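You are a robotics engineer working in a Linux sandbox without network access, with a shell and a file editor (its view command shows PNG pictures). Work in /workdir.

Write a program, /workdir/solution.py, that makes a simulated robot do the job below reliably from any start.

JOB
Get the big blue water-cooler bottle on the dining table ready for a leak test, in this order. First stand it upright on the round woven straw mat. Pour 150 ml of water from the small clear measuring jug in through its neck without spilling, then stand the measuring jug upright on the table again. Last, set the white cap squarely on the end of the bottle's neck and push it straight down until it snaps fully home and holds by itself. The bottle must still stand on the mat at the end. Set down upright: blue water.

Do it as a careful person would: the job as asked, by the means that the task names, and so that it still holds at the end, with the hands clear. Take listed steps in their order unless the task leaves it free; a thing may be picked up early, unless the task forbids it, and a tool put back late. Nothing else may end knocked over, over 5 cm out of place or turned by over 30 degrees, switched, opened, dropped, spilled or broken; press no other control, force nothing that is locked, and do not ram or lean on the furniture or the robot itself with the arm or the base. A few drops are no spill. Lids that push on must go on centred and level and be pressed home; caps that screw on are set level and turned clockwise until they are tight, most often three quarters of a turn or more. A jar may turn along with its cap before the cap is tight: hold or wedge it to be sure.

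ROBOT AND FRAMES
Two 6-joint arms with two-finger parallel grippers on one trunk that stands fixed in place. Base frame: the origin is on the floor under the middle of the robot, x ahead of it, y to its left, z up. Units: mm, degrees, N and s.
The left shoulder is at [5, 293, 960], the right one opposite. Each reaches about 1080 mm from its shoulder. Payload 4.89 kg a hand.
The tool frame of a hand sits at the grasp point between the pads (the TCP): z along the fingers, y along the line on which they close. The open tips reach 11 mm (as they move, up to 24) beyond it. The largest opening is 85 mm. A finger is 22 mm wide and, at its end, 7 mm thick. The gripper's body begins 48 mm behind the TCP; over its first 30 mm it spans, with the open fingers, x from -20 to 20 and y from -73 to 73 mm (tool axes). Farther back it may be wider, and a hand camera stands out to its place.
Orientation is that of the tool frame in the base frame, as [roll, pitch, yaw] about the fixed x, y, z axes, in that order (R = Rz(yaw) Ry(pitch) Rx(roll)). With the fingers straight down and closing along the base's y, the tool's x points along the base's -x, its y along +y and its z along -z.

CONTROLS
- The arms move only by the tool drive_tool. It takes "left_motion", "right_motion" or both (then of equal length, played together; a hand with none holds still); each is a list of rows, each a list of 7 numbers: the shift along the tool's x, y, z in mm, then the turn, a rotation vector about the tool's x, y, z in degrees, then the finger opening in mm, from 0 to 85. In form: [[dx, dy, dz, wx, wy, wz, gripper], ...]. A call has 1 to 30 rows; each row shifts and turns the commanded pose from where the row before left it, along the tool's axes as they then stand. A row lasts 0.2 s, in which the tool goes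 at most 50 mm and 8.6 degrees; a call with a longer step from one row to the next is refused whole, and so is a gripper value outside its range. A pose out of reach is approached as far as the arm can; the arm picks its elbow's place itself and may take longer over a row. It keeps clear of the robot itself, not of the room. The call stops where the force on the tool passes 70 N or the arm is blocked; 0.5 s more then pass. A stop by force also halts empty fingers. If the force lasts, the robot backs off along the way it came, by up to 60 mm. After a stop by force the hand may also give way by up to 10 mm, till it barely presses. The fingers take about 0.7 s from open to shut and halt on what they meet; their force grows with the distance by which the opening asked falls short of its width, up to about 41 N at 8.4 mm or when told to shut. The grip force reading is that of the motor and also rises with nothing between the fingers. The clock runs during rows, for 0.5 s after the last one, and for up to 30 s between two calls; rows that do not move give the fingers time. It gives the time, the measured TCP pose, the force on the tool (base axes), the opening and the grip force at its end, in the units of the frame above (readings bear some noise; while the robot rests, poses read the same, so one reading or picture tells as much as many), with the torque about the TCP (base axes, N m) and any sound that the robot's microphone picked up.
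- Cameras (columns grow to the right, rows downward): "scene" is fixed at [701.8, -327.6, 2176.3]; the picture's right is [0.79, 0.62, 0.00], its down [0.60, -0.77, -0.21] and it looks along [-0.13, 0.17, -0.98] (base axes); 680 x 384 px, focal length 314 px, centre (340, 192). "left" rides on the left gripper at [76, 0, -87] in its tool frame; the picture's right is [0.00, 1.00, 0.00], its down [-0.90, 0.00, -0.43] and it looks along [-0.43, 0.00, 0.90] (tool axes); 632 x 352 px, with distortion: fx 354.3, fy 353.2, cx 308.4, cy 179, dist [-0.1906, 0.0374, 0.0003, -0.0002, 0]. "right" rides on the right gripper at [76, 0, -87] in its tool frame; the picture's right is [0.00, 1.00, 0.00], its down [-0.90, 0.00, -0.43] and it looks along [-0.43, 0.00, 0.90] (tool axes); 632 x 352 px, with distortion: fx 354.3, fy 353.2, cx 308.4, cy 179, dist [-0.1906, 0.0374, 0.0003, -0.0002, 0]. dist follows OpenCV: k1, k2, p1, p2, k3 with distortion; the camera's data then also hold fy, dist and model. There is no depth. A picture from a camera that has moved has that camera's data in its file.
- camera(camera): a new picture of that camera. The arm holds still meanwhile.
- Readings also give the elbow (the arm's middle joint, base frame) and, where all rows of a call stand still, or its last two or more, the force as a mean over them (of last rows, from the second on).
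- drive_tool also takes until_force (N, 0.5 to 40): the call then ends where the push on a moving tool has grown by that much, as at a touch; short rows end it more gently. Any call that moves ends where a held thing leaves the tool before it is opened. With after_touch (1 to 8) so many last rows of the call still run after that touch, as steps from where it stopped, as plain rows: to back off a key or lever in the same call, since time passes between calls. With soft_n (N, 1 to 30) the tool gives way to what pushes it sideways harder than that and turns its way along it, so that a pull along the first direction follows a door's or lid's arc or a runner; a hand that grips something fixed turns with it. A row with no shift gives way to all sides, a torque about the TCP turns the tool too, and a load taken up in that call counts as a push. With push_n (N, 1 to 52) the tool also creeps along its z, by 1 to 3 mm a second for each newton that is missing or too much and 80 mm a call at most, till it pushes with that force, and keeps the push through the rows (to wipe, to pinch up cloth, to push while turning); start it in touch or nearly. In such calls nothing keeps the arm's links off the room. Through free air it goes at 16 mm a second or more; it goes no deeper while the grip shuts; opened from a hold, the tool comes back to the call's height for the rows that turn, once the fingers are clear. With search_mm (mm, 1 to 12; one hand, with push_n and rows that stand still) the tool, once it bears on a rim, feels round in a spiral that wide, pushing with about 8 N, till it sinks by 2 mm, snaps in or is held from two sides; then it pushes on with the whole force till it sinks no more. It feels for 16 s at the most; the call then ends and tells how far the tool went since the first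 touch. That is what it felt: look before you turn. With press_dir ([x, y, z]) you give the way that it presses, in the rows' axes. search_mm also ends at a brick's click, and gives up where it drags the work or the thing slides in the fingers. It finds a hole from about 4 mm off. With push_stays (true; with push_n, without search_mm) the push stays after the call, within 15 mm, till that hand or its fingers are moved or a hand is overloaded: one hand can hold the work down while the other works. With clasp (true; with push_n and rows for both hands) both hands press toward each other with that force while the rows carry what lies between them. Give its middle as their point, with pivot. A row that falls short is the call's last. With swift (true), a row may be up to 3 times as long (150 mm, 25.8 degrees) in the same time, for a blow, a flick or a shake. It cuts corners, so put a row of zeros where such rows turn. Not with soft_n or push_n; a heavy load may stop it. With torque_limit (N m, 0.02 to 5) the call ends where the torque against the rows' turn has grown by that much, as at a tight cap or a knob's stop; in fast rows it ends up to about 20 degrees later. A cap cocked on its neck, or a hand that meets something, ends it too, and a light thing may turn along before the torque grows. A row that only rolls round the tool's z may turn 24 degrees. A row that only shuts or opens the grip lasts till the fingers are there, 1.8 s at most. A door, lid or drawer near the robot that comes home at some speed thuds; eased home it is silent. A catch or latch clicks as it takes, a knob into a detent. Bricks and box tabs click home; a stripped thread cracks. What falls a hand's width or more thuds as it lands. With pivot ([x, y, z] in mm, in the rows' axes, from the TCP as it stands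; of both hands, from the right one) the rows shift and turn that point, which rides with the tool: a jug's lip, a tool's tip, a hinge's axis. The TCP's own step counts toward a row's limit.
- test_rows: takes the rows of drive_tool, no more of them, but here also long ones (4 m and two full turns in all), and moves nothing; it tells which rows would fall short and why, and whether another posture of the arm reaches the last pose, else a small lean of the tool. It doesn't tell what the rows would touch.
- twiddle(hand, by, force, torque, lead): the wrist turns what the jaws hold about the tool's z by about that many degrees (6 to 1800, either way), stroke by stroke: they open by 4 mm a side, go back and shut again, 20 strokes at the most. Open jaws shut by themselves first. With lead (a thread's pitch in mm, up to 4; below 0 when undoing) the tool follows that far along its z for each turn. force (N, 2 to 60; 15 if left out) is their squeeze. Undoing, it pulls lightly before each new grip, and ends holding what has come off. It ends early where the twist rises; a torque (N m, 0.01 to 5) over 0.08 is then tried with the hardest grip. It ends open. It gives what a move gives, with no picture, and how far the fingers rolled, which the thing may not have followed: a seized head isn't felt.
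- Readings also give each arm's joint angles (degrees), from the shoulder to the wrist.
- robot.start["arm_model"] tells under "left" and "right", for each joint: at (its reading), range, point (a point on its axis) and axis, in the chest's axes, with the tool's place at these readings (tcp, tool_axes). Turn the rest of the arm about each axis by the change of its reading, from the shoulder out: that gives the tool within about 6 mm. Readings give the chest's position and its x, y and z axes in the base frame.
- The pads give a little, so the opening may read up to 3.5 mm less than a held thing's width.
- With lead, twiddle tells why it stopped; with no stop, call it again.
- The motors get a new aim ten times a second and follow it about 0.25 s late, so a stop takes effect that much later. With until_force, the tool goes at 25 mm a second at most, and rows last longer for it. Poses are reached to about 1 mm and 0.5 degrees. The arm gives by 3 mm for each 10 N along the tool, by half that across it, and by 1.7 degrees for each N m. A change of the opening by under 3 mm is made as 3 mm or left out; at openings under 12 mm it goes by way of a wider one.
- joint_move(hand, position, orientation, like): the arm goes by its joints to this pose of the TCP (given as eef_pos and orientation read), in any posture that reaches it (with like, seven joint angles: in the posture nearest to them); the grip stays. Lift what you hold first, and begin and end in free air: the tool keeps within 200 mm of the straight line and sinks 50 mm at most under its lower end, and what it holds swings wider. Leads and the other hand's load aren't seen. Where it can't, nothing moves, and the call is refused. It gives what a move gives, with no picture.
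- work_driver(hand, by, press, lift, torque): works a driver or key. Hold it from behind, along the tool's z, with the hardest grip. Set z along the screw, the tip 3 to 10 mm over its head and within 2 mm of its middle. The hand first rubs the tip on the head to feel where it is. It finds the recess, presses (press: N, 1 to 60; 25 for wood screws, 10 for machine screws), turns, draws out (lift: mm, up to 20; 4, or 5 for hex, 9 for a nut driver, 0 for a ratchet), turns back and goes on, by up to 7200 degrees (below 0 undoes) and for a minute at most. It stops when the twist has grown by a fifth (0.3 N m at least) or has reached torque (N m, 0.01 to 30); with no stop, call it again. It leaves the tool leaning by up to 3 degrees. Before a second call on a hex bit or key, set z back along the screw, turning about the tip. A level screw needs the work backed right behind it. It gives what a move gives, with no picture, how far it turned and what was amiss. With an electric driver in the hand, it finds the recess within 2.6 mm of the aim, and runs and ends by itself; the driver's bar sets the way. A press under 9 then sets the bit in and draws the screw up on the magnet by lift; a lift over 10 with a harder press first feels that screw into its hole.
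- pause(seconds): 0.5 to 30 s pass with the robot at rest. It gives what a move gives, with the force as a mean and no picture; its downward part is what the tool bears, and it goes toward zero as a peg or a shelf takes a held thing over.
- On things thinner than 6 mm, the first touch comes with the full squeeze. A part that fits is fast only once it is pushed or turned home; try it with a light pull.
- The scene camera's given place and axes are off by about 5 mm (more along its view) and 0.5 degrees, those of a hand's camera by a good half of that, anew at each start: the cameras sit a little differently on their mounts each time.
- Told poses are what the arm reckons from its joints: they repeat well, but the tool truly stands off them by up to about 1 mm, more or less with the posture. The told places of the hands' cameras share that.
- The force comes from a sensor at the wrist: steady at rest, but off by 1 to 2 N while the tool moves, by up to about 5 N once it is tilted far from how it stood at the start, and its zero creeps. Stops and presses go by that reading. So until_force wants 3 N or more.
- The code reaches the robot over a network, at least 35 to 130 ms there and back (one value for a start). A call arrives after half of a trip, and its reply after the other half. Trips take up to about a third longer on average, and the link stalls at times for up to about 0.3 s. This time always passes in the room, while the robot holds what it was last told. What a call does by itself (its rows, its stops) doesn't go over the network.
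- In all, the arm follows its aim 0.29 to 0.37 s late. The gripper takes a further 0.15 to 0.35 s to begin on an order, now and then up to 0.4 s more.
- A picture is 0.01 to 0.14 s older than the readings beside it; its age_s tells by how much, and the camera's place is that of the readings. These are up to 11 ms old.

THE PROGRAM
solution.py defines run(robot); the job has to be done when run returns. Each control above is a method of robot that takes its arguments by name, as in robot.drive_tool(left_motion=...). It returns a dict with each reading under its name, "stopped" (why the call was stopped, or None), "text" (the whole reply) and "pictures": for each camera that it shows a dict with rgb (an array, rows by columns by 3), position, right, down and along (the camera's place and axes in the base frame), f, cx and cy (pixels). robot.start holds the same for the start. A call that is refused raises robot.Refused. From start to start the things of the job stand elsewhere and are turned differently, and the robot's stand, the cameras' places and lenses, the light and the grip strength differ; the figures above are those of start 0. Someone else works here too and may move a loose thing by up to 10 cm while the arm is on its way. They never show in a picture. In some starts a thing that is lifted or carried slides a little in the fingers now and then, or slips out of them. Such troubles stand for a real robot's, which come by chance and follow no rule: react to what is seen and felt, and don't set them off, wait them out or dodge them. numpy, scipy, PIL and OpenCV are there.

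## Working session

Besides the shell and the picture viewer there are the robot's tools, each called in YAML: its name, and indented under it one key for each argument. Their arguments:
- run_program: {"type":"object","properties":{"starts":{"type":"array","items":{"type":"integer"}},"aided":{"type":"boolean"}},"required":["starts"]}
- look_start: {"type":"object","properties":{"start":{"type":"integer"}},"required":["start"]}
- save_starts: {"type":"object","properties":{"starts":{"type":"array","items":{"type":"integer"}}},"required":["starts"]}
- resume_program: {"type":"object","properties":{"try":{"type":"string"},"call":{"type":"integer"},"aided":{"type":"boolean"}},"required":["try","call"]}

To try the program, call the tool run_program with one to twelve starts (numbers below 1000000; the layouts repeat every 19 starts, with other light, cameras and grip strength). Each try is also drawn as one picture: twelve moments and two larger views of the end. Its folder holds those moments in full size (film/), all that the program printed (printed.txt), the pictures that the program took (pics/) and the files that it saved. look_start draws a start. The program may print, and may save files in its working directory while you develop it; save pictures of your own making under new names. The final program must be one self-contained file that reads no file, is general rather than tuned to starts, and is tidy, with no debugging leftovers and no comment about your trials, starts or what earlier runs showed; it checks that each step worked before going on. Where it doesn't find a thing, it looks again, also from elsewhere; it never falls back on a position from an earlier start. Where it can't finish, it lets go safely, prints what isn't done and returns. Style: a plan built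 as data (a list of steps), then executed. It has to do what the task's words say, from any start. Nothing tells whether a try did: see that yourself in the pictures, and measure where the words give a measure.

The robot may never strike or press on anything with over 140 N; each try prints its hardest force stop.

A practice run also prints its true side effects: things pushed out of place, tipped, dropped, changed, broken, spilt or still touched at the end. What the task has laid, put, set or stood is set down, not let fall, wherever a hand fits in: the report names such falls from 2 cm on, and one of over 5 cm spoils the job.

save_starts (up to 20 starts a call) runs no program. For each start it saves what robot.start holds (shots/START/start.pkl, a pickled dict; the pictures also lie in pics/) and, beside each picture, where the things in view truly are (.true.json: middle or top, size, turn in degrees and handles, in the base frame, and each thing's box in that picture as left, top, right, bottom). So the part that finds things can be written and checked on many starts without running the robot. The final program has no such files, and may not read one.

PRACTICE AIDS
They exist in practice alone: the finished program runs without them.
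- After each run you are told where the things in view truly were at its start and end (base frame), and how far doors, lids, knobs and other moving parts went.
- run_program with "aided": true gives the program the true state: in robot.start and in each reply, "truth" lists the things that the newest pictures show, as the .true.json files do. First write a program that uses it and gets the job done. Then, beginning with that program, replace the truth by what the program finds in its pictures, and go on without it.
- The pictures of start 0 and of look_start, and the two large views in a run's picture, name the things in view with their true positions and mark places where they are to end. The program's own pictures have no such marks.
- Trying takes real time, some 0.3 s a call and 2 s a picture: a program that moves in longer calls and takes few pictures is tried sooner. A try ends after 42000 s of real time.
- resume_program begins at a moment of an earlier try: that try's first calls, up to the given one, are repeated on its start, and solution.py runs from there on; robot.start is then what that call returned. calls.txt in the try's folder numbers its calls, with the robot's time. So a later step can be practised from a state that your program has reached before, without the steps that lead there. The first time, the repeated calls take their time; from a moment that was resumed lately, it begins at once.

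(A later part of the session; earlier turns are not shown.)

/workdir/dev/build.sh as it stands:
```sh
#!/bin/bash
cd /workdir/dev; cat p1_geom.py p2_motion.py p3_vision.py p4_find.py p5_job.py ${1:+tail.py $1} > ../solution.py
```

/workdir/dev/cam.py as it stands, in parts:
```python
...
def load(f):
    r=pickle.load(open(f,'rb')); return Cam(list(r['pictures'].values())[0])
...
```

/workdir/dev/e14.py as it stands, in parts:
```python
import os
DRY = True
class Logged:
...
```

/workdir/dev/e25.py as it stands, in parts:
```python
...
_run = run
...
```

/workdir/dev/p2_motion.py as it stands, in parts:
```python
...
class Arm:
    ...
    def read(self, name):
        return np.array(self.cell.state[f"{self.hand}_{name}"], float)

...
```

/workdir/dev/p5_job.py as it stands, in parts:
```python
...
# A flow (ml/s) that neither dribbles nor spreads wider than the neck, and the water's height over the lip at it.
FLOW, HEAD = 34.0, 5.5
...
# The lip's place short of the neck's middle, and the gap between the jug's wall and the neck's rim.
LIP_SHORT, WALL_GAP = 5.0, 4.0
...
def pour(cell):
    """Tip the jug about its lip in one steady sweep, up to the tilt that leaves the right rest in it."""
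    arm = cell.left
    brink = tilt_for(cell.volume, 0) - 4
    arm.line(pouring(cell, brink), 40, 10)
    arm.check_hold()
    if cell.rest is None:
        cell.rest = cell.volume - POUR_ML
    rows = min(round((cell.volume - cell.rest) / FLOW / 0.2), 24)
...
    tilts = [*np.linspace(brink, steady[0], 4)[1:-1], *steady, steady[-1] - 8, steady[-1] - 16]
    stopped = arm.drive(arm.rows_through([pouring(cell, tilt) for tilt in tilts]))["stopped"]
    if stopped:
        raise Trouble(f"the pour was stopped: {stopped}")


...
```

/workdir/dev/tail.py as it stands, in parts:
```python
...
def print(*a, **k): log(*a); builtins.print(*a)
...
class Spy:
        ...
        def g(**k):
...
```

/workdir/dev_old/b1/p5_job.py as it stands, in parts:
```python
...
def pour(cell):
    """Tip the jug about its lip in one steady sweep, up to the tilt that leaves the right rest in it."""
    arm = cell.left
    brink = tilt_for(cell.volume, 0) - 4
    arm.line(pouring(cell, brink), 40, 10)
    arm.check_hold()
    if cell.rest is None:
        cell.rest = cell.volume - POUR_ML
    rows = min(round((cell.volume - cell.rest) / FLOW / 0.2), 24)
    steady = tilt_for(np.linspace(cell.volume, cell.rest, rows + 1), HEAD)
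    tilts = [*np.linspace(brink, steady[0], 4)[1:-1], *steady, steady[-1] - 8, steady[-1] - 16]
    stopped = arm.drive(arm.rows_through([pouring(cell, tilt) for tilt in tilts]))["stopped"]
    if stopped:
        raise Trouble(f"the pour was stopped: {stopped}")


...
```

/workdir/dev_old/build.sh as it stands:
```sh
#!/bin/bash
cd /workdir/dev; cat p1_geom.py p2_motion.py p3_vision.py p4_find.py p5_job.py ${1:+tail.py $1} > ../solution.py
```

run_program:
  starts: [1000,1001,1002,1003,1004,1005,1006,1007,1008,1009]
  aided: true

```text
start 1000: the program crashed; ended at 117 s after 45 calls; force stops 0; side effects: spilled 153 ml or g; something was spilt; picture: runs/060_start1000/film.png
truly, at the start (base frame, mm): five-gallon water jug middle [721.0, -367.0, 994.0], turned 85.0 degrees; woven place mat middle [551.0, 124.0, 757.0], turned 102.0 degrees; measuring jug middle [756.0, 503.0, 818.0], turned 133.0 degrees; dining table top [650.0, 50.0, 755.0], turned 90.0 degrees
truly, at the end (base frame, mm): five-gallon water jug middle [721.0, -367.0, 994.0], turned 85.0 degrees; woven place mat middle [551.0, 124.0, 757.0], turned 102.0 degrees; measuring jug middle [764.0, 499.0, 818.0], turned 80.0 degrees; dining table top [650.0, 50.0, 755.0], turned 90.0 degrees; water jug cap middle [850.0, 200.0, 771.0], turned 90.0 degrees; white napkin middle [1048.0, 350.0, 755.0], its own corners [[1191.0, 181.0, 757.0], [1216.0, 483.0, 756.0], [913.0, 513.0, 758.0], [891.0, 211.0, 756.0]], 100% lying open
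trouble the left arm was stopped: stopped in row 9 (left hand): the held thing left the tool; the commanded pose is now the measured one
GAUGED 208.4 151.9
experiment only

start 1001: the program crashed; ended at 87 s after 32 calls; force stops 0; side effects: spilled 153 ml or g; something was spilt; picture: runs/060_start1001/film.png
truly, at the start (base frame, mm): five-gallon water jug middle [678.0, -230.0, 994.0], turned -154.0 degrees; woven place mat middle [542.0, 144.0, 757.0], turned -24.0 degrees; measuring jug middle [774.0, 430.0, 818.0], turned -167.0 degrees; dining table top [650.0, 50.0, 755.0], turned 90.0 degrees
truly, at the end (base frame, mm): five-gallon water jug middle [678.0, -230.0, 994.0], turned -154.0 degrees; woven place mat middle [542.0, 144.0, 757.0], turned -24.0 degrees; measuring jug middle [772.0, 433.0, 818.0], turned -163.0 degrees; dining table top [650.0, 50.0, 755.0], turned 90.0 degrees; white napkin middle [1048.0, 350.0, 755.0], its own corners [[1191.0, 180.0, 757.0], [1216.0, 482.0, 756.0], [913.0, 512.0, 758.0], [891.0, 211.0, 756.0]], 100% lying open; water jug cap middle [850.0, 200.0, 771.0], turned 90.0 degrees
GAUGED 228.2 150.9
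experiment only

start 1002: the program crashed; ended at 87 s after 31 calls; force stops 0; side effects: spilled 151 ml or g; spilled 9 ml, which were soaked up; something was spilt; picture: runs/060_start1002/film.png
truly, at the start (base frame, mm): five-gallon water jug middle [581.0, -278.0, 994.0], turned 119.0 degrees; woven place mat middle [553.0, 145.0, 757.0], turned 112.0 degrees; measuring jug middle [788.0, 480.0, 818.0], turned 166.0 degrees; dining table top [650.0, 50.0, 755.0], turned 90.0 degrees
truly, at the end (base frame, mm): five-gallon water jug middle [581.0, -278.0, 994.0], turned 119.0 degrees; woven place mat middle [553.0, 145.0, 757.0], turned 112.0 degrees; measuring jug middle [788.0, 484.0, 818.0], turned 170.0 degrees; dining table top [650.0, 50.0, 755.0], turned 90.0 degrees; white napkin middle [1048.0, 350.0, 755.0], its own corners [[1191.0, 181.0, 757.0], [1216.0, 483.0, 756.0], [913.0, 513.0, 756.0], [891.0, 211.0, 756.0]], 100% lying open; water jug cap middle [850.0, 200.0, 771.0], turned 90.0 degrees
GAUGED 191.9 155.5
experiment only

start 1003: the program crashed; ended at 87 s after 32 calls; force stops 0; side effects: spilled 151 ml or g; something was spilt; picture: runs/060_start1003/film.png
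truly, at the start (base frame, mm): five-gallon water jug middle [611.0, -397.0, 994.0], turned 31.0 degrees; woven place mat middle [581.0, 94.0, 757.0], turned 146.0 degrees; measuring jug middle [763.0, 458.0, 818.0], turned 5.0 degrees; dining table top [650.0, 0.0, 755.0], turned 90.0 degrees
truly, at the end (base frame, mm): five-gallon water jug middle [611.0, -397.0, 994.0], turned 31.0 degrees; woven place mat middle [581.0, 94.0, 757.0], turned 146.0 degrees; measuring jug middle [766.0, 456.0, 818.0], turned 8.0 degrees; dining table top [650.0, 0.0, 755.0], turned 90.0 degrees; water jug cap middle [850.0, 150.0, 771.0], turned 90.0 degrees; white napkin middle [1048.0, 300.0, 756.0], its own corners [[1191.0, 130.0, 757.0], [1216.0, 432.0, 756.0], [913.0, 462.0, 758.0], [893.0, 164.0, 755.0]], 100% lying open
GAUGED 199.8 150.2
experiment only

start 1004: the program crashed; ended at 80 s after 31 calls; force stops 0; side effects: spilled 164 ml or g; something was spilt; picture: runs/060_start1004/film.png
truly, at the start (base frame, mm): five-gallon water jug middle [658.0, -212.0, 994.0], turned 131.0 degrees; woven place mat middle [589.0, 256.0, 757.0], turned -115.0 degrees; measuring jug middle [853.0, 454.0, 818.0], turned 39.0 degrees; dining table top [700.0, 50.0, 755.0], turned 90.0 degrees
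truly, at the end (base frame, mm): five-gallon water jug middle [658.0, -212.0, 994.0], turned 131.0 degrees; woven place mat middle [589.0, 256.0, 757.0], turned -115.0 degrees; measuring jug middle [854.0, 452.0, 818.0], turned 41.0 degrees; dining table top [700.0, 50.0, 755.0], turned 90.0 degrees; white napkin middle [1098.0, 350.0, 755.0], its own corners [[1241.0, 180.0, 757.0], [1266.0, 482.0, 756.0], [963.0, 512.0, 758.0], [941.0, 211.0, 756.0]], 100% lying open; water jug cap middle [900.0, 200.0, 771.0], turned 90.0 degrees
GAUGED 230.6 160.5
experiment only

start 1005: the program crashed; ended at 84 s after 31 calls; force stops 0; side effects: spilled 160 ml or g; something was spilt; picture: runs/060_start1005/film.png
truly, at the start (base frame, mm): five-gallon water jug middle [598.0, -221.0, 994.0], turned -41.0 degrees; woven place mat middle [544.0, 194.0, 757.0], turned 154.0 degrees; measuring jug middle [593.0, 479.0, 818.0], turned -14.0 degrees; dining table top [650.0, 50.0, 755.0], turned 90.0 degrees
truly, at the end (base frame, mm): five-gallon water jug middle [598.0, -221.0, 994.0], turned -41.0 degrees; woven place mat middle [544.0, 194.0, 757.0], turned 154.0 degrees; measuring jug middle [594.0, 476.0, 818.0], turned -14.0 degrees; dining table top [650.0, 50.0, 755.0], turned 90.0 degrees
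GAUGED 230.2 156.0
experiment only

start 1006: the program crashed; ended at 86 s after 31 calls; force stops 0; side effects: spilled 158 ml or g; something was spilt; picture: runs/060_start1006/film.png
truly, at the start (base frame, mm): five-gallon water jug middle [640.0, -108.0, 994.0], turned 9.0 degrees; woven place mat middle [596.0, 287.0, 757.0], turned 13.0 degrees; measuring jug middle [568.0, 529.0, 818.0], turned -34.0 degrees; dining table top [700.0, 50.0, 755.0], turned 90.0 degrees
truly, at the end (base frame, mm): five-gallon water jug middle [640.0, -108.0, 994.0], turned 9.0 degrees; woven place mat middle [596.0, 287.0, 757.0], turned 13.0 degrees; measuring jug middle [567.0, 527.0, 818.0], turned -31.0 degrees; dining table top [700.0, 50.0, 755.0], turned 90.0 degrees
GAUGED 246.3 158.1
experiment only

start 1007: the program crashed; ended at 99 s after 33 calls; force stops 0; side effects: spilled 162 ml or g; something was spilt; picture: runs/060_start1007/film.png
truly, at the start (base frame, mm): five-gallon water jug middle [666.0, -368.0, 994.0], turned -11.0 degrees; woven place mat middle [595.0, 107.0, 757.0], turned -166.0 degrees; measuring jug middle [739.0, 501.0, 818.0], turned 59.0 degrees; dining table top [650.0, 50.0, 755.0], turned 90.0 degrees
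truly, at the end (base frame, mm): five-gallon water jug middle [666.0, -368.0, 994.0], turned -11.0 degrees; woven place mat middle [595.0, 107.0, 757.0], turned -166.0 degrees; measuring jug middle [738.0, 506.0, 818.0], turned 58.0 degrees; dining table top [650.0, 50.0, 755.0], turned 90.0 degrees; water jug cap middle [850.0, 200.0, 771.0], turned 90.0 degrees; white napkin middle [1048.0, 350.0, 756.0], its own corners [[1191.0, 180.0, 757.0], [1216.0, 482.0, 756.0], [913.0, 512.0, 758.0], [893.0, 214.0, 755.0]], 100% lying open
GAUGED 225.7 157.6
experiment only

start 1008: the program crashed; ended at 90 s after 33 calls; force stops 0; side effects: spilled 156 ml or g; something was spilt; picture: runs/060_start1008/film.png
truly, at the start (base frame, mm): five-gallon water jug middle [624.0, -378.0, 994.0], turned -91.0 degrees; woven place mat middle [543.0, 124.0, 757.0], turned 121.0 degrees; measuring jug middle [713.0, 481.0, 818.0], turned 114.0 degrees; dining table top [650.0, 0.0, 755.0], turned 90.0 degrees
truly, at the end (base frame, mm): five-gallon water jug middle [624.0, -378.0, 994.0], turned -91.0 degrees; woven place mat middle [543.0, 124.0, 757.0], turned 121.0 degrees; measuring jug middle [715.0, 482.0, 818.0], turned 117.0 degrees; dining table top [650.0, 0.0, 755.0], turned 90.0 degrees; water jug cap middle [850.0, 150.0, 771.0], turned 90.0 degrees; white napkin middle [1048.0, 300.0, 756.0], its own corners [[1191.0, 130.0, 757.0], [1216.0, 432.0, 756.0], [913.0, 462.0, 758.0], [893.0, 164.0, 755.0]], 100% lying open
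GAUGED 232.7 155.0
experiment only

start 1009: the program crashed; ended at 95 s after 33 calls; force stops 0; side effects: spilled 157 ml or g; something was spilt; picture: runs/060_start1009/film.png
truly, at the start (base frame, mm): five-gallon water jug middle [555.0, -233.0, 994.0], turned 92.0 degrees; woven place mat middle [541.0, 72.0, 757.0], turned -36.0 degrees; measuring jug middle [522.0, 363.0, 818.0], turned 49.0 degrees; dining table top [650.0, 100.0, 755.0], turned 90.0 degrees
truly, at the end (base frame, mm): five-gallon water jug middle [555.0, -233.0, 994.0], turned 92.0 degrees; woven place mat middle [541.0, 72.0, 757.0], turned -36.0 degrees; measuring jug middle [521.0, 366.0, 818.0], turned 46.0 degrees; dining table top [650.0, 100.0, 755.0], turned 90.0 degrees; water jug cap middle [850.0, 250.0, 771.0], turned 90.0 degrees
GAUGED 241.3 153.0
experiment only
```

```bash
cd /workdir; cp dev/solution_r057.py solution.py
```

```text
(no output)
```

```bash
cd /workdir/dev; python3 - <<'E'
def edit(f,*pairs):
    s=open(f).read()
    for a,b in pairs:
        assert s.count(a)==1,a
        s=s.replace(a,b)
    open(f,'w').write(s)
edit('p5_job.py',
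("""FLOW, HEAD = 34.0, 5.5
""","""FLOW, HEAD = 34.0, 5.5
# What still runs out (ml) while the jug is tipped back.
RUN_ON = 6.0
"""),
("np.linspace(cell.volume, cell.rest, rows + 1)","np.linspace(cell.volume, cell.rest + RUN_ON, rows + 1)"))
E
echo 1 > dry.txt; sed -e "s|^DRY = True|DRY = bool(int(open('/workdir/dev/dry.txt').read()))|" -e "s|^def run(robot): _run(Spy(robot))|def run(robot): _run(Spy(robot)); raise SystemExit('experiment only')|" e14.py > e25.py; diff e14.py e25.py; ./build.sh e25.py; sed -n '/^def bring_jug/,/^def check_amount/p' p5_job.py
```

```text
2c2
< DRY = True
---
> DRY = bool(int(open('/workdir/dev/dry.txt').read()))
30c30
< def run(robot): _run(Spy(robot))
---
> def run(robot): _run(Spy(robot)); raise SystemExit('experiment only')
def bring_jug(cell):
    """Bring the jug's lip over the neck, and see from the side how the jug now sits in the fingers."""
    arm = cell.left
    way = way_to_neck(cell)
    if way is None:
        raise Trouble("there is no way to the neck with the jug")
    cell.way_in = way
    arm.travel(way[0], cell.posts(), 150, 30)
    neck_view(cell)
    arm.follow(way[1:], 120, 18)
    arm.check_hold()
    picture, jug = neck_view(cell), arm.held
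    picture.rgb -= cell.backdrop.rgb * np.median((picture.rgb + 5) / (cell.backdrop.rgb + 5))
    pinch, sag = arm.tool[:3, 3], turn(jug[:3, 1], SAG)
    guess = pose(pinch - sag @ pinch, sag) @ moved(jug, -jug[:3, 2] * 16)
    slip = find_motion(picture, None, jug_outline(guess, picture.eye), pinch, jug[:3, [0, 2, 1]].T, (5, 28, 2))
    if slip is None:
        cell.right.shun()
        raise Trouble("the jug is not seen over the neck", watch_neck)
    slid = apply(slip @ guess, LIP) - apply(jug, LIP)
    arm.grip = np.linalg.inv(arm.tool) @ moved(jug, slid)
    if np.linalg.norm(slid) > SLIDE_ROOM:
        raise Trouble("the jug has slid far in the fingers")


def pour(cell):
    """Tip the jug about its lip in one steady sweep, up to the tilt that leaves the right rest in it."""
    arm = cell.left
    brink = tilt_for(cell.volume, 0) - 4
    arm.line(pouring(cell, brink), 40, 10)
    arm.check_hold()
    if cell.rest is None:
        cell.rest = cell.volume - POUR_ML
    rows = min(round((cell.volume - cell.rest) / FLOW / 0.2), 24)
    steady = tilt_for(np.linspace(cell.volume, cell.rest + RUN_ON, rows + 1), HEAD)
    tilts = [*np.linspace(brink, steady[0], 4)[1:-1], *steady, steady[-1] - 8, steady[-1] - 16]
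    stopped = arm.drive(arm.rows_through([pouring(cell, tilt) for tilt in tilts]))["stopped"]
    if stopped:
        raise Trouble(f"the pour was stopped: {stopped}")


def check_amount(cell):
```

run_program:
  starts: [1003,1000,1008,1009,126,138,29,1002,1011,1012,1013,1014]
  aided: true

```text
start 1003: the program crashed; ended at 208 s after 79 calls; force stops 0; side effects: none; picture: runs/061_start1003/film.png
truly, at the start (base frame, mm): five-gallon water jug middle [611.0, -397.0, 994.0], turned 31.0 degrees; woven place mat middle [581.0, 94.0, 757.0], turned 146.0 degrees; measuring jug middle [763.0, 458.0, 818.0], turned 5.0 degrees; dining table top [650.0, 0.0, 755.0], turned 90.0 degrees
truly, at the end (base frame, mm): five-gallon water jug middle [585.0, 98.0, 998.0], turned 31.0 degrees; woven place mat middle [581.0, 94.0, 757.0], turned 146.0 degrees; measuring jug middle [765.0, 455.0, 818.0], turned 8.0 degrees; dining table top [650.0, 0.0, 755.0], turned 90.0 degrees; water jug cap middle [585.0, 98.0, 1224.0], turned 91.0 degrees
About 153 ml have been poured.
The bottle stands on the mat, filled and capped.
experiment only

start 1000: the program crashed; ended at 197 s after 78 calls; force stops 0; side effects: none; picture: runs/061_start1000/film.png
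truly, at the start (base frame, mm): five-gallon water jug middle [721.0, -367.0, 994.0], turned 85.0 degrees; woven place mat middle [551.0, 124.0, 757.0], turned 102.0 degrees; measuring jug middle [756.0, 503.0, 818.0], turned 133.0 degrees; dining table top [650.0, 50.0, 755.0], turned 90.0 degrees
truly, at the end (base frame, mm): five-gallon water jug middle [554.0, 123.0, 998.0], turned 85.0 degrees; woven place mat middle [551.0, 124.0, 757.0], turned 102.0 degrees; measuring jug middle [758.0, 506.0, 818.0], turned 135.0 degrees; dining table top [650.0, 50.0, 755.0], turned 90.0 degrees; water jug cap middle [554.0, 123.0, 1224.0], turned 92.0 degrees
About 150 ml have been poured.
The bottle stands on the mat, filled and capped.
experiment only

start 1008: the program crashed; ended at 299 s after 117 calls; force stops 0; side effects: none; picture: runs/061_start1008/film.png
truly, at the start (base frame, mm): five-gallon water jug middle [624.0, -378.0, 994.0], turned -91.0 degrees; woven place mat middle [543.0, 124.0, 757.0], turned 121.0 degrees; measuring jug middle [713.0, 481.0, 818.0], turned 114.0 degrees; dining table top [650.0, 0.0, 755.0], turned 90.0 degrees
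truly, at the end (base frame, mm): five-gallon water jug middle [545.0, 126.0, 998.0], turned -92.0 degrees; woven place mat middle [543.0, 124.0, 757.0], turned 120.0 degrees; measuring jug middle [719.0, 481.0, 818.0], turned 116.0 degrees; dining table top [650.0, 0.0, 755.0], turned 90.0 degrees; water jug cap middle [545.0, 126.0, 1224.0], turned -66.0 degrees
About 151 ml have been poured.
Could not bring the cap to the neck: the left arm was stopped: stopped in row 8 (left hand): the held thing left the tool; the commanded pose is now the measured one.
The bottle stands on the mat, filled and capped.
experiment only

start 1009: the program crashed; ended at 193 s after 77 calls; force stops 0; side effects: none; picture: runs/061_start1009/film.png
truly, at the start (base frame, mm): five-gallon water jug middle [555.0, -233.0, 994.0], turned 92.0 degrees; woven place mat middle [541.0, 72.0, 757.0], turned -36.0 degrees; measuring jug middle [522.0, 363.0, 818.0], turned 49.0 degrees; dining table top [650.0, 100.0, 755.0], turned 90.0 degrees
truly, at the end (base frame, mm): five-gallon water jug middle [532.0, 73.0, 998.0], turned 94.0 degrees; woven place mat middle [541.0, 72.0, 757.0], turned -36.0 degrees; measuring jug middle [528.0, 363.0, 818.0], turned 50.0 degrees; dining table top [650.0, 100.0, 755.0], turned 90.0 degrees; water jug cap middle [532.0, 73.0, 1224.0], turned 76.0 degrees
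About 151 ml have been poured.
The bottle stands on the mat, filled and capped.
experiment only

start 126: the program crashed; ended at 213 s after 79 calls; force stops 0; side effects: none; picture: runs/061_start126/film.png
truly, at the start (base frame, mm): five-gallon water jug middle [721.0, -367.0, 994.0], turned 85.0 degrees; woven place mat middle [551.0, 124.0, 757.0], turned 102.0 degrees; measuring jug middle [756.0, 503.0, 818.0], turned 133.0 degrees; dining table top [650.0, 50.0, 755.0], turned 90.0 degrees
truly, at the end (base frame, mm): five-gallon water jug middle [555.0, 126.0, 998.0], turned 83.0 degrees; woven place mat middle [551.0, 124.0, 757.0], turned 102.0 degrees; measuring jug middle [757.0, 507.0, 818.0], turned 135.0 degrees; dining table top [650.0, 50.0, 755.0], turned 90.0 degrees; water jug cap middle [555.0, 126.0, 1224.0], turned 94.0 degrees
About 151 ml have been poured.
The bottle stands on the mat, filled and capped.
experiment only

start 138: the program crashed; ended at 337 s after 131 calls; force stops 0; side effects: none; picture: runs/061_start138/film.png
truly, at the start (base frame, mm): five-gallon water jug middle [657.0, -197.0, 994.0], turned -18.0 degrees; woven place mat middle [559.0, 181.0, 757.0], turned -142.0 degrees; measuring jug middle [735.0, 410.0, 818.0], turned -5.0 degrees; dining table top [650.0, 50.0, 755.0], turned 90.0 degrees
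truly, at the end (base frame, mm): five-gallon water jug middle [557.0, 180.0, 998.0], turned -18.0 degrees; woven place mat middle [559.0, 181.0, 757.0], turned -142.0 degrees; measuring jug middle [736.0, 412.0, 818.0], turned -10.0 degrees; dining table top [650.0, 50.0, 755.0], turned 90.0 degrees; water jug cap middle [557.0, 180.0, 1224.0], turned 116.0 degrees
Could not make room for the bottle: the left arm was stopped: stopped in row 13 (left hand): the held thing left the tool; the commanded pose is now the measured one.
About 149 ml have been poured.
The bottle stands on the mat, filled and capped.
experiment only

start 29: the program crashed; ended at 199 s after 81 calls; force stops 0; side effects: none; picture: runs/061_start29/film.png
truly, at the start (base frame, mm): five-gallon water jug middle [668.0, -297.0, 994.0], turned 64.0 degrees; woven place mat middle [541.0, 53.0, 757.0], turned -106.0 degrees; measuring jug middle [812.0, 549.0, 818.0], turned -22.0 degrees; dining table top [650.0, 50.0, 755.0], turned 90.0 degrees
truly, at the end (base frame, mm): five-gallon water jug middle [545.0, 54.0, 998.0], turned 61.0 degrees; woven place mat middle [541.0, 53.0, 757.0], turned -106.0 degrees; measuring jug middle [809.0, 551.0, 818.0], turned -17.0 degrees; dining table top [650.0, 50.0, 755.0], turned 90.0 degrees; water jug cap middle [545.0, 54.0, 1224.0], turned 72.0 degrees
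About 147 ml have been poured.
The bottle stands on the mat, filled and capped.
experiment only

start 1002: the program crashed; ended at 236 s after 91 calls; force stops 0; side effects: none; picture: runs/061_start1002/film.png
truly, at the start (base frame, mm): five-gallon water jug middle [581.0, -278.0, 994.0], turned 119.0 degrees; woven place mat middle [553.0, 145.0, 757.0], turned 112.0 degrees; measuring jug middle [788.0, 480.0, 818.0], turned 166.0 degrees; dining table top [650.0, 50.0, 755.0], turned 90.0 degrees
truly, at the end (base frame, mm): five-gallon water jug middle [557.0, 145.0, 998.0], turned 119.0 degrees; woven place mat middle [553.0, 145.0, 757.0], turned 112.0 degrees; measuring jug middle [791.0, 479.0, 818.0], turned 162.0 degrees; dining table top [650.0, 50.0, 755.0], turned 90.0 degrees; water jug cap middle [557.0, 145.0, 1224.0], turned 61.0 degrees
About 151 ml have been poured.
The bottle stands on the mat, filled and capped.
experiment only

start 1011: the program crashed; ended at 251 s after 105 calls; force stops 0; side effects: none; picture: runs/061_start1011/film.png
truly, at the start (base frame, mm): five-gallon water jug middle [544.0, -150.0, 994.0], turned 172.0 degrees; woven place mat middle [575.0, 194.0, 757.0], turned -23.0 degrees; measuring jug middle [487.0, 460.0, 818.0], turned -137.0 degrees; dining table top [650.0, 50.0, 755.0], turned 90.0 degrees
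truly, at the end (base frame, mm): five-gallon water jug middle [573.0, 201.0, 998.0], turned 172.0 degrees; woven place mat middle [575.0, 194.0, 757.0], turned -23.0 degrees; measuring jug middle [494.0, 456.0, 818.0], turned -144.0 degrees; dining table top [650.0, 50.0, 755.0], turned 90.0 degrees; water jug cap middle [573.0, 201.0, 1224.0], turned 68.0 degrees
About 149 ml have been poured.
Could not take the cap: the left arm was stopped: stopped in row 8 (left hand): the held thing left the tool; the commanded pose is now the measured one.
The bottle stands on the mat, filled and capped.
experiment only

start 1012: the program crashed; ended at 260 s after 93 calls; force stops 0; side effects: none; picture: runs/061_start1012/film.png
truly, at the start (base frame, mm): five-gallon water jug middle [657.0, -197.0, 994.0], turned -18.0 degrees; woven place mat middle [559.0, 181.0, 757.0], turned -142.0 degrees; measuring jug middle [735.0, 410.0, 818.0], turned -5.0 degrees; dining table top [650.0, 50.0, 755.0], turned 90.0 degrees
truly, at the end (base frame, mm): five-gallon water jug middle [553.0, 189.0, 998.0], turned -17.0 degrees; woven place mat middle [559.0, 181.0, 757.0], turned -142.0 degrees; measuring jug middle [737.0, 415.0, 818.0], turned -9.0 degrees; dining table top [650.0, 50.0, 755.0], turned 90.0 degrees; water jug cap middle [553.0, 189.0, 1224.0], turned -45.0 degrees
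About 152 ml have been poured.
The bottle stands on the mat, filled and capped.
experiment only

start 1013: the program crashed; ended at 205 s after 81 calls; force stops 0; side effects: none; picture: runs/061_start1013/film.png
truly, at the start (base frame, mm): five-gallon water jug middle [568.0, -312.0, 994.0], turned 95.0 degrees; woven place mat middle [766.0, 38.0, 757.0], turned -27.0 degrees; measuring jug middle [535.0, 363.0, 818.0], turned 128.0 degrees; dining table top [650.0, 100.0, 755.0], turned 90.0 degrees
truly, at the end (base frame, mm): five-gallon water jug middle [766.0, 38.0, 998.0], turned 93.0 degrees; woven place mat middle [766.0, 38.0, 757.0], turned -27.0 degrees; measuring jug middle [535.0, 366.0, 818.0], turned 137.0 degrees; dining table top [650.0, 100.0, 755.0], turned 90.0 degrees; water jug cap middle [766.0, 38.0, 1224.0], turned 87.0 degrees
About 150 ml have been poured.
The bottle stands on the mat, filled and capped.
experiment only

start 1014: the program crashed; ended at 207 s after 82 calls; force stops 0; side effects: none; picture: runs/061_start1014/film.png
truly, at the start (base frame, mm): five-gallon water jug middle [736.0, -382.0, 994.0], turned -92.0 degrees; woven place mat middle [552.0, 26.0, 757.0], turned 155.0 degrees; measuring jug middle [499.0, 394.0, 818.0], turned -127.0 degrees; dining table top [650.0, 50.0, 755.0], turned 90.0 degrees
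truly, at the end (base frame, mm): five-gallon water jug middle [571.0, 26.0, 998.0], turned -96.0 degrees; woven place mat middle [552.0, 26.0, 757.0], turned 155.0 degrees; measuring jug middle [502.0, 389.0, 818.0], turned -132.0 degrees; dining table top [650.0, 50.0, 755.0], turned 90.0 degrees; water jug cap middle [571.0, 26.0, 1224.0], turned 91.0 degrees
About 150 ml have been poured.
The bottle stands on the mat, filled and capped.
experiment only
```

```bash
cd /workdir; cp dev/solution_r057.py solution.py; for d in runs/061_*; do echo $d $(grep -m3 "slip" $d/log.txt | cut -c1-34); done
```

```text
runs/061_start1000 slip [0. 1.4 3.7] [ 0. -0. 0
runs/061_start1002 slip [-0. -2.9 2.4] [-0. -0.
runs/061_start1003 slip [-0. -0.6 4.6] [ 0. -0.
runs/061_start1008 slip [-0. 0.8 3.7] [-0. 0.
runs/061_start1009 slip [-0. 1.6 1.8] [0. 0. 0
runs/061_start1011 slip [-0. 2.5 6.5] [-0. -0.
runs/061_start1012 slip [ 0. -1. -0.3] [ 0. -0.
runs/061_start1013 slip [0. 1.3 1.5] [ 0. -0. -0
runs/061_start1014 slip [-0. 0.8 8.8] [ 0. -0.
runs/061_start126 slip [ 0. -1.5 7.6] [-0. -0.
runs/061_start138 slip [0. 0.7 2.4] [0. 0. 0.]
runs/061_start29 slip [ 0. -1.4 -0.2] [-0. -0.
```

```bash
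cd /workdir; grep -v "^      \|^    " runs/061_start1014/log.txt | cut -c1-170 | head -7; grep -n "stopped" runs/061_start1014/log.txt | head -4 | cut -c1-200; cat > ana/mat.py <<'E'
import glob,pickle,numpy as np,os
np.set_printoptions(precision=1,suppress=True)
for r in sorted(glob.glob('/workdir/runs/061_*')+glob.glob('/workdir/runs/056_*')+glob.glob('/workdir/runs/037_*')):
    v=sorted(glob.glob(r+'/v*_place_bottle.pkl')); g=sorted(glob.glob(r+'/v*_watch_neck.pkl'))
    if not v or not g: continue
    D=[pickle.load(open(f,'rb')) for f in v]; G=pickle.load(open(g[0],'rb'))
    th=lambda d,n:next((t for t in d['truth'] or [] if n in t['name']),None)
    mat=next(np.array(th(d,'mat')['centre'])[:2] for d in D[::-1] if th(d,'mat'))
    out=f"{os.path.basename(r):14s} n{len(v)} mat err {G['cell']['place']['mat'][:2]-mat} final {np.array(th(G,'gallon')['centre'])[:2]-mat}"
    for d in D[-3:-1]:
        b=th(d,'gallon')
        if b: out+=f" | tool {d['cell']['tool'][1][:2,3]-mat} body {np.array(b['centre'])[:2]-d['cell']['tool'][1][:2,3]} tilt {b['tilt']} z{b['foot_top_z'][0]:.0f}"
    print(out)
E
python3 ana/mat.py | cut -c1-210
```

```text
find_things call 1 t 0.0 wall 3 {'bottle': [-6.8, 1.2], 'mat': [-7.2, 1.3], 'jug': [-7.6, 2.3]}
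true_camera call 8 t 21.8 wall 45 {'bottle': [-6.8, 1.2], 'mat': [-7.2, 1.3], 'cap': [1.9, -0.3], 'jug': [-7.6, 2.3]}
make_room call 12 t 30.4 wall 63 {'bottle': [-6.8, 1.2], 'mat': [3.0, -2.7], 'jug': [2.0, 0.3]}
place_bottle call 27 t 75.3 wall 178 {'bottle': [-12.3, 1.4], 'mat': [3.0, -2.2], 'jug': [2.0, 0.3]}
gauge_neck call 33 t 92.4 wall 213 {'bottle': [0.9, -0.7], 'mat': [3.0, -2.2], 'jug': [2.0, 0.3]}
watch_neck call 35 t 98.2 wall 226 {'bottle': [0.9, -0.7], 'mat': [3.0, -2.2], 'jug': [2.0, 0.3]}
gauge_water call 40 t 110.7 wall 256 {'bottle': [0.9, -0.7], 'mat': [3.0, -2.2], 'jug': [2.4, 0.4]}
5:       70.2 ["stopped in row 4 (right hand): the force on the tool changed by as much as was asked; the commanded pose now lies on the row's line, as far along as the tool got"]
6:       71.4 ["stopped in row 3 (right hand): the force on the tool changed by as much as was asked; the commanded pose now lies on the row's line, as far along as the tool got"]
17:       147.8 ["stopped in row 13 (left hand): the force on the tool changed by as much as was asked; the commanded pose now lies on the row's line, as far along as the tool got"]
18:       149.0 ["stopped in row 3 (left hand): the force on the tool changed by as much as was asked; the commanded pose now lies on the row's line, as far along as the tool got"]
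037_start114   n5 mat err [ 4.4 -0.3] final [ 9. -6.] | tool [  67.4 -472.2] body [ 1.6 -0.8] tilt 0 z786 | tool [6.2 0.5] body [ 1.8 -3.5] tilt 1 z782
037_start116   n5 mat err [-0.3 -0.1] final [-5. -3.] | tool [  15.3 -305.5] body [-0.3  1.5] tilt 0 z787 | tool [0.4 1. ] body [-2.4 -1. ] tilt 1 z782
037_start120   n5 mat err [-0.4 -3.5] final [4. 2.] | tool [-200.8 -356. ] body [1.8 6. ] tilt 0 z786 | tool [ 1.2 -4.8] body [1.8 5.8] tilt 0 z787
037_start127   n8 mat err [-0.9 -0.6] final [-3.  8.] | tool [ 118.1 -326.8] body [-0.1  4.8] tilt 0 z786 | tool [-0.1  0.3] body [-0.9  5.7] tilt 0 z787
037_start134   n5 mat err [ 0.7 -5.4] final [ 0. -2.] | tool [  78.  -505.3] body [2.  3.3] tilt 0 z786 | tool [-0.6 -7.1] body [1.6 4.1] tilt 0 z787
037_start135   n5 mat err [ 2.2 -3.5] final [-6.  0.] | tool [  15.1 -304.7] body [-0.1 -0.3] tilt 0 z786 | tool [ 2.4 -3.2] body [-5.4  0.2] tilt 1 z777
037_start136   n5 mat err [ 4.6 -3.4] final [  1. -10.] | tool [  24.9 -409.5] body [-0.9 -4.5] tilt 0 z786 | tool [ 4.2 -2.8] body [-2.2 -4.2] tilt 0 z784
037_start137   n5 mat err [ 2.1 -1.9] final [-3.  1.] | tool [ -32.4 -342.5] body [ 0.4 -0.5] tilt 0 z786 | tool [ 0.9 -1.6] body [-0.9  0.6] tilt 1 z784
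037_start139   n5 mat err [-1.4 -1.8] final [-12.   0.] | tool [-193.7 -350. ] body [-1.3  1. ] tilt 0 z786 | tool [-2.3 -2.6] body [-4.7  0.6] tilt 1 z779
037_start141   n5 mat err [ 4.9 -2.8] final [ -5. -11.] | tool [ 130.7 -492.8] body [-0.7 -1.2] tilt 0 z786 | tool [ 2.5 -2.9] body [-1.5 -2.1] tilt 0 z783
037_start146   n5 mat err [ 0.6 -1.2] final [13. -1.] | tool [ 132.7 -374.6] body [1.3 1.6] tilt 0 z786 | tool [ 0.5 -0.1] body [5.5 0.1] tilt 2 z780
037_start151   n5 mat err [-2.3 -0.5] final [1. 1.] | tool [  41.9 -400.1] body [0.1 5.1] tilt 0 z786 | tool [-0.6 -0.7] body [-0.4  4.7] tilt 0 z787
056_start120   n5 mat err [-0.4 -3.3] final [4. 3.] | tool [-201.  -356.6] body [2.  6.6] tilt 0 z786 | tool [ 1.3 -2.9] body [0.7 5.9] tilt 0 z784
056_start126   n5 mat err [-1.3 -2.1] final [5. 0.] | tool [ 171.3 -492.4] body [3.7 1.4] tilt 1 z785 | tool [-1.5 -1.5] body [3.5 1.5] tilt 1 z785
056_start127   n5 mat err [-1.  -0.8] final [3. 4.] | tool [ 137.5 -377.5] body [-0.5  3.5] tilt 0 z786 | tool [-0.2 -0.7] body [1.2 4.7] tilt 0 z786
056_start135   n5 mat err [ 2.2 -2.9] final [-7. -7.] | tool [  15.4 -305. ] body [-0.4  0. ] tilt 0 z786 | tool [ 2.8 -3.3] body [-0.8  0.3] tilt 0 z787
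056_start138   n5 mat err [ 0.5 -2.4] final [-5. -1.] | tool [ 100.2 -376.1] body [-0.2 -1.9] tilt 0 z786 | tool [-0.7 -1.2] body [-2.3  0.2] tilt 1 z785
056_start152   n5 mat err [-1.7  0.1] final [-2.  0.] | tool [  72.2 -475. ] body [-0.2  1. ] tilt 0 z787 | tool [-2.8  0.7] body [-0.2 -1.7] tilt 0 z780
056_start153   n5 mat err [ 2.3 -1.5] final [8. 3.] | tool [  82.8 -505.4] body [0.2 3.4] tilt 0 z787 | tool [4.2 0.1] body [1.8 2.9] tilt 0 z786
056_start155   n5 mat err [ 5.2 -2.4] final [ 4. -3.] | tool [  21.6 -412.5] body [ 0.4 -0.5] tilt 0 z786 | tool [ 4.2 -1.4] body [-0.2 -1.6] tilt 0 z786
056_start156   n5 mat err [1.  1.7] final [-3. 12.] | tool [ -30.3 -344.6] body [0.3 1.6] tilt 0 z786 | tool [-0.3  2.5] body [-1.7  4.5] tilt 1 z782
056_start165   n5 mat err [ 2.1 -1.1] final [4. 2.] | tool [ 137.5 -375.7] body [-0.5  2.7] tilt 0 z786 | tool [ 3.7 -0.6] body [0.3 2.6] tilt 0 z788
056_start168   n5 mat err [ 2.9 -3.9] final [ 3. -1.] | tool [  67.8 -471.3] body [-0.8  3.3] tilt 0 z786 | tool [ 3.5 -4.6] body [-1.5  2.6] tilt 0 z788
056_start29    n5 mat err [-2.   1.2] final [-4.  5.] | tool [ 128.3 -350.6] body [-1.3  1.6] tilt 0 z765 | tool [-0.7  2.3] body [-1.3  1.7] tilt 0 z767
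061_start1000  n5 mat err [ 3.9 -4.8] final [ 3. -1.] | tool [ 169.4 -494.5] body [0.6 3.5] tilt 0 z786 | tool [ 1.8 -5.1] body [1.2 4.1] tilt 0 z786
061_start1002  n5 mat err [3.2 0.3] final [4. 0.] | tool [  26.2 -423.9] body [0.8 0.9] tilt 0 z786 | tool [2.6 1.1] body [ 0.4 -0.1] tilt 0 z785
061_start1003  n5 mat err [5.1 1.6] final [4. 4.] | tool [  32.6 -491.7] body [-0.6  1.7] tilt 0 z787 | tool [5.  2.7] body [-1.   1.3] tilt 0 z787
061_start1008  n5 mat err [-1.5  1.5] final [2. 2.] | tool [  78.4 -500.9] body [ 0.6 -1.1] tilt 0 z786 | tool [0.1 2.1] body [ 0.9 -1.1] tilt 0 z785
061_start1009  n5 mat err [ 0.2 -2. ] final [-9.  1.] | tool [  16.7 -307.1] body [-3.7  2.1] tilt 1 z784 | tool [-0.6 -2.5] body [-4.4  3.5] tilt 1 z785
061_start1011  n5 mat err [ 2.4 -2.9] final [-2.  7.] | tool [ -30.8 -342.4] body [-1.2  1.4] tilt 1 z784 | tool [ 2.  -1.6] body [0.  2.6] tilt 2 z774
061_start1012  n5 mat err [-2.2  2.5] final [-6.  8.] | tool [  98.5 -381.2] body [-0.5  3.2] tilt 0 z787 | tool [-2.4  3.6] body [-2.6  3.4] tilt 0 z787
061_start1013  n5 mat err [-0.7  2.5] final [0. 0.] | tool [-194.6 -347.8] body [-1.4 -2.2] tilt 0 z787 | tool [-0.2  2. ] body [ 0.2 -2. ] tilt 0 z782
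061_start1014  n5 mat err [ 3.  -2.2] final [19.  0.] | tool [ 185.1 -408.6] body [6.9 2.6] tilt 1 z761 | tool [ 3.9 -2.1] body [8.1 3.1] tilt 2 z761
061_start126   n5 mat err [-0.9 -1.5] final [5. 2.] | tool [ 171.9 -491.3] body [5.1 0.3] tilt 1 z783 | tool [-2.4 -2.5] body [4.4 3.5] tilt 1 z779
061_start138   n5 mat err [ 0. -3.] final [-2. -1.] | tool [ 100.  -377.5] body [-1.  -0.5] tilt 0 z786 | tool [-0.2 -4. ] body [-1.8  1. ] tilt 0 z787
061_start29    n5 mat err [-2.2  1.1] final [4. 1.] | tool [ 128.6 -350.5] body [-0.6  1.5] tilt 0 z786 | tool [-3.   0.8] body [3.  0.2] tilt 1 z778
```

```bash
cd /workdir; dev/build.sh; cp solution.py dev/solution_r062.py; python3 -c "import solution; print(len(solution.PLAN), solution.PINCH_HEIGHT, solution.RUN_ON)"; awk 'length>120' solution.py | wc -l; grep -c "truth\|open(\|imwrite\|pickle\|experiment" solution.py; diff dev/solution_r057.py solution.py
```

```text
17 94.0 6.0
0
0
429,430c429,430
<         if over() > 40:
<             self.shift(-UP * (over() - 26), 180)
---
>         if over() > 50:
>             self.shift(-UP * (over() - 36), 180)
874c874,875
<     grid = np.array(list(itertools.product(*[np.linspace(-r, r, n) for r, n in zip(reach, (13, 15, 7))])))
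---
>     counts = 13, max(15, round(reach[1])), 7
>     grid = np.array(list(itertools.product(*[np.linspace(-r, r, n) for r, n in zip(reach, counts)])))
1230c1231,1233
< PINCH_RADIUS, PINCH_HEIGHT = 42.5, 107.0
---
> PINCH_RADIUS, PINCH_HEIGHT = 42.5, 94.0
> # How far the wall may slide out of the pinch and still be held firmly; the degrees by which the jug sags in it.
> SLIDE_ROOM, SAG = 24.0, 2.0
1250c1253
<         grasps.append((np.array([backed(tool, 70), tool, moved(tool, UP * 130)]), penalty))
---
>         grasps.append((np.array([backed(tool, 83), tool, moved(tool, UP * 130)]), penalty))
1310c1313
<     arm.release(70)
---
>     arm.release(83)
1317a1321,1322
> # What still runs out (ml) while the jug is tipped back.
> RUN_ON = 6.0
1341c1346
<     over = WALL_GAP + (NECK_RADIUS - LIP_SHORT) / math.tan(math.radians(np.clip(tilt + 2, 40, 90)))
---
>     over = WALL_GAP + (NECK_RADIUS - LIP_SHORT) / math.tan(math.radians(np.clip(tilt + SAG, 40, 90)))
1382c1387,1389
<     slip = find_motion(picture, None, jug_outline(jug, picture.eye), arm.tool[:3, 3], jug[:3, [0, 2, 1]].T, (6, 17, 4))
---
>     pinch, sag = arm.tool[:3, 3], turn(jug[:3, 1], SAG)
>     guess = pose(pinch - sag @ pinch, sag) @ moved(jug, -jug[:3, 2] * 16)
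>     slip = find_motion(picture, None, jug_outline(guess, picture.eye), pinch, jug[:3, [0, 2, 1]].T, (5, 28, 2))
1386,1388c1393
<     slid = apply(slip @ jug, LIP) - apply(jug, LIP)
<     if np.linalg.norm(slid) > 13:
<         raise Trouble("the jug has slid far in the fingers")
---
>     slid = apply(slip @ guess, LIP) - apply(jug, LIP)
1389a1395,1396
>     if np.linalg.norm(slid) > SLIDE_ROOM:
>         raise Trouble("the jug has slid far in the fingers")
1401c1408
<     steady = tilt_for(np.linspace(cell.volume, cell.rest, rows + 1), HEAD)
---
>     steady = tilt_for(np.linspace(cell.volume, cell.rest + RUN_ON, rows + 1), HEAD)
```

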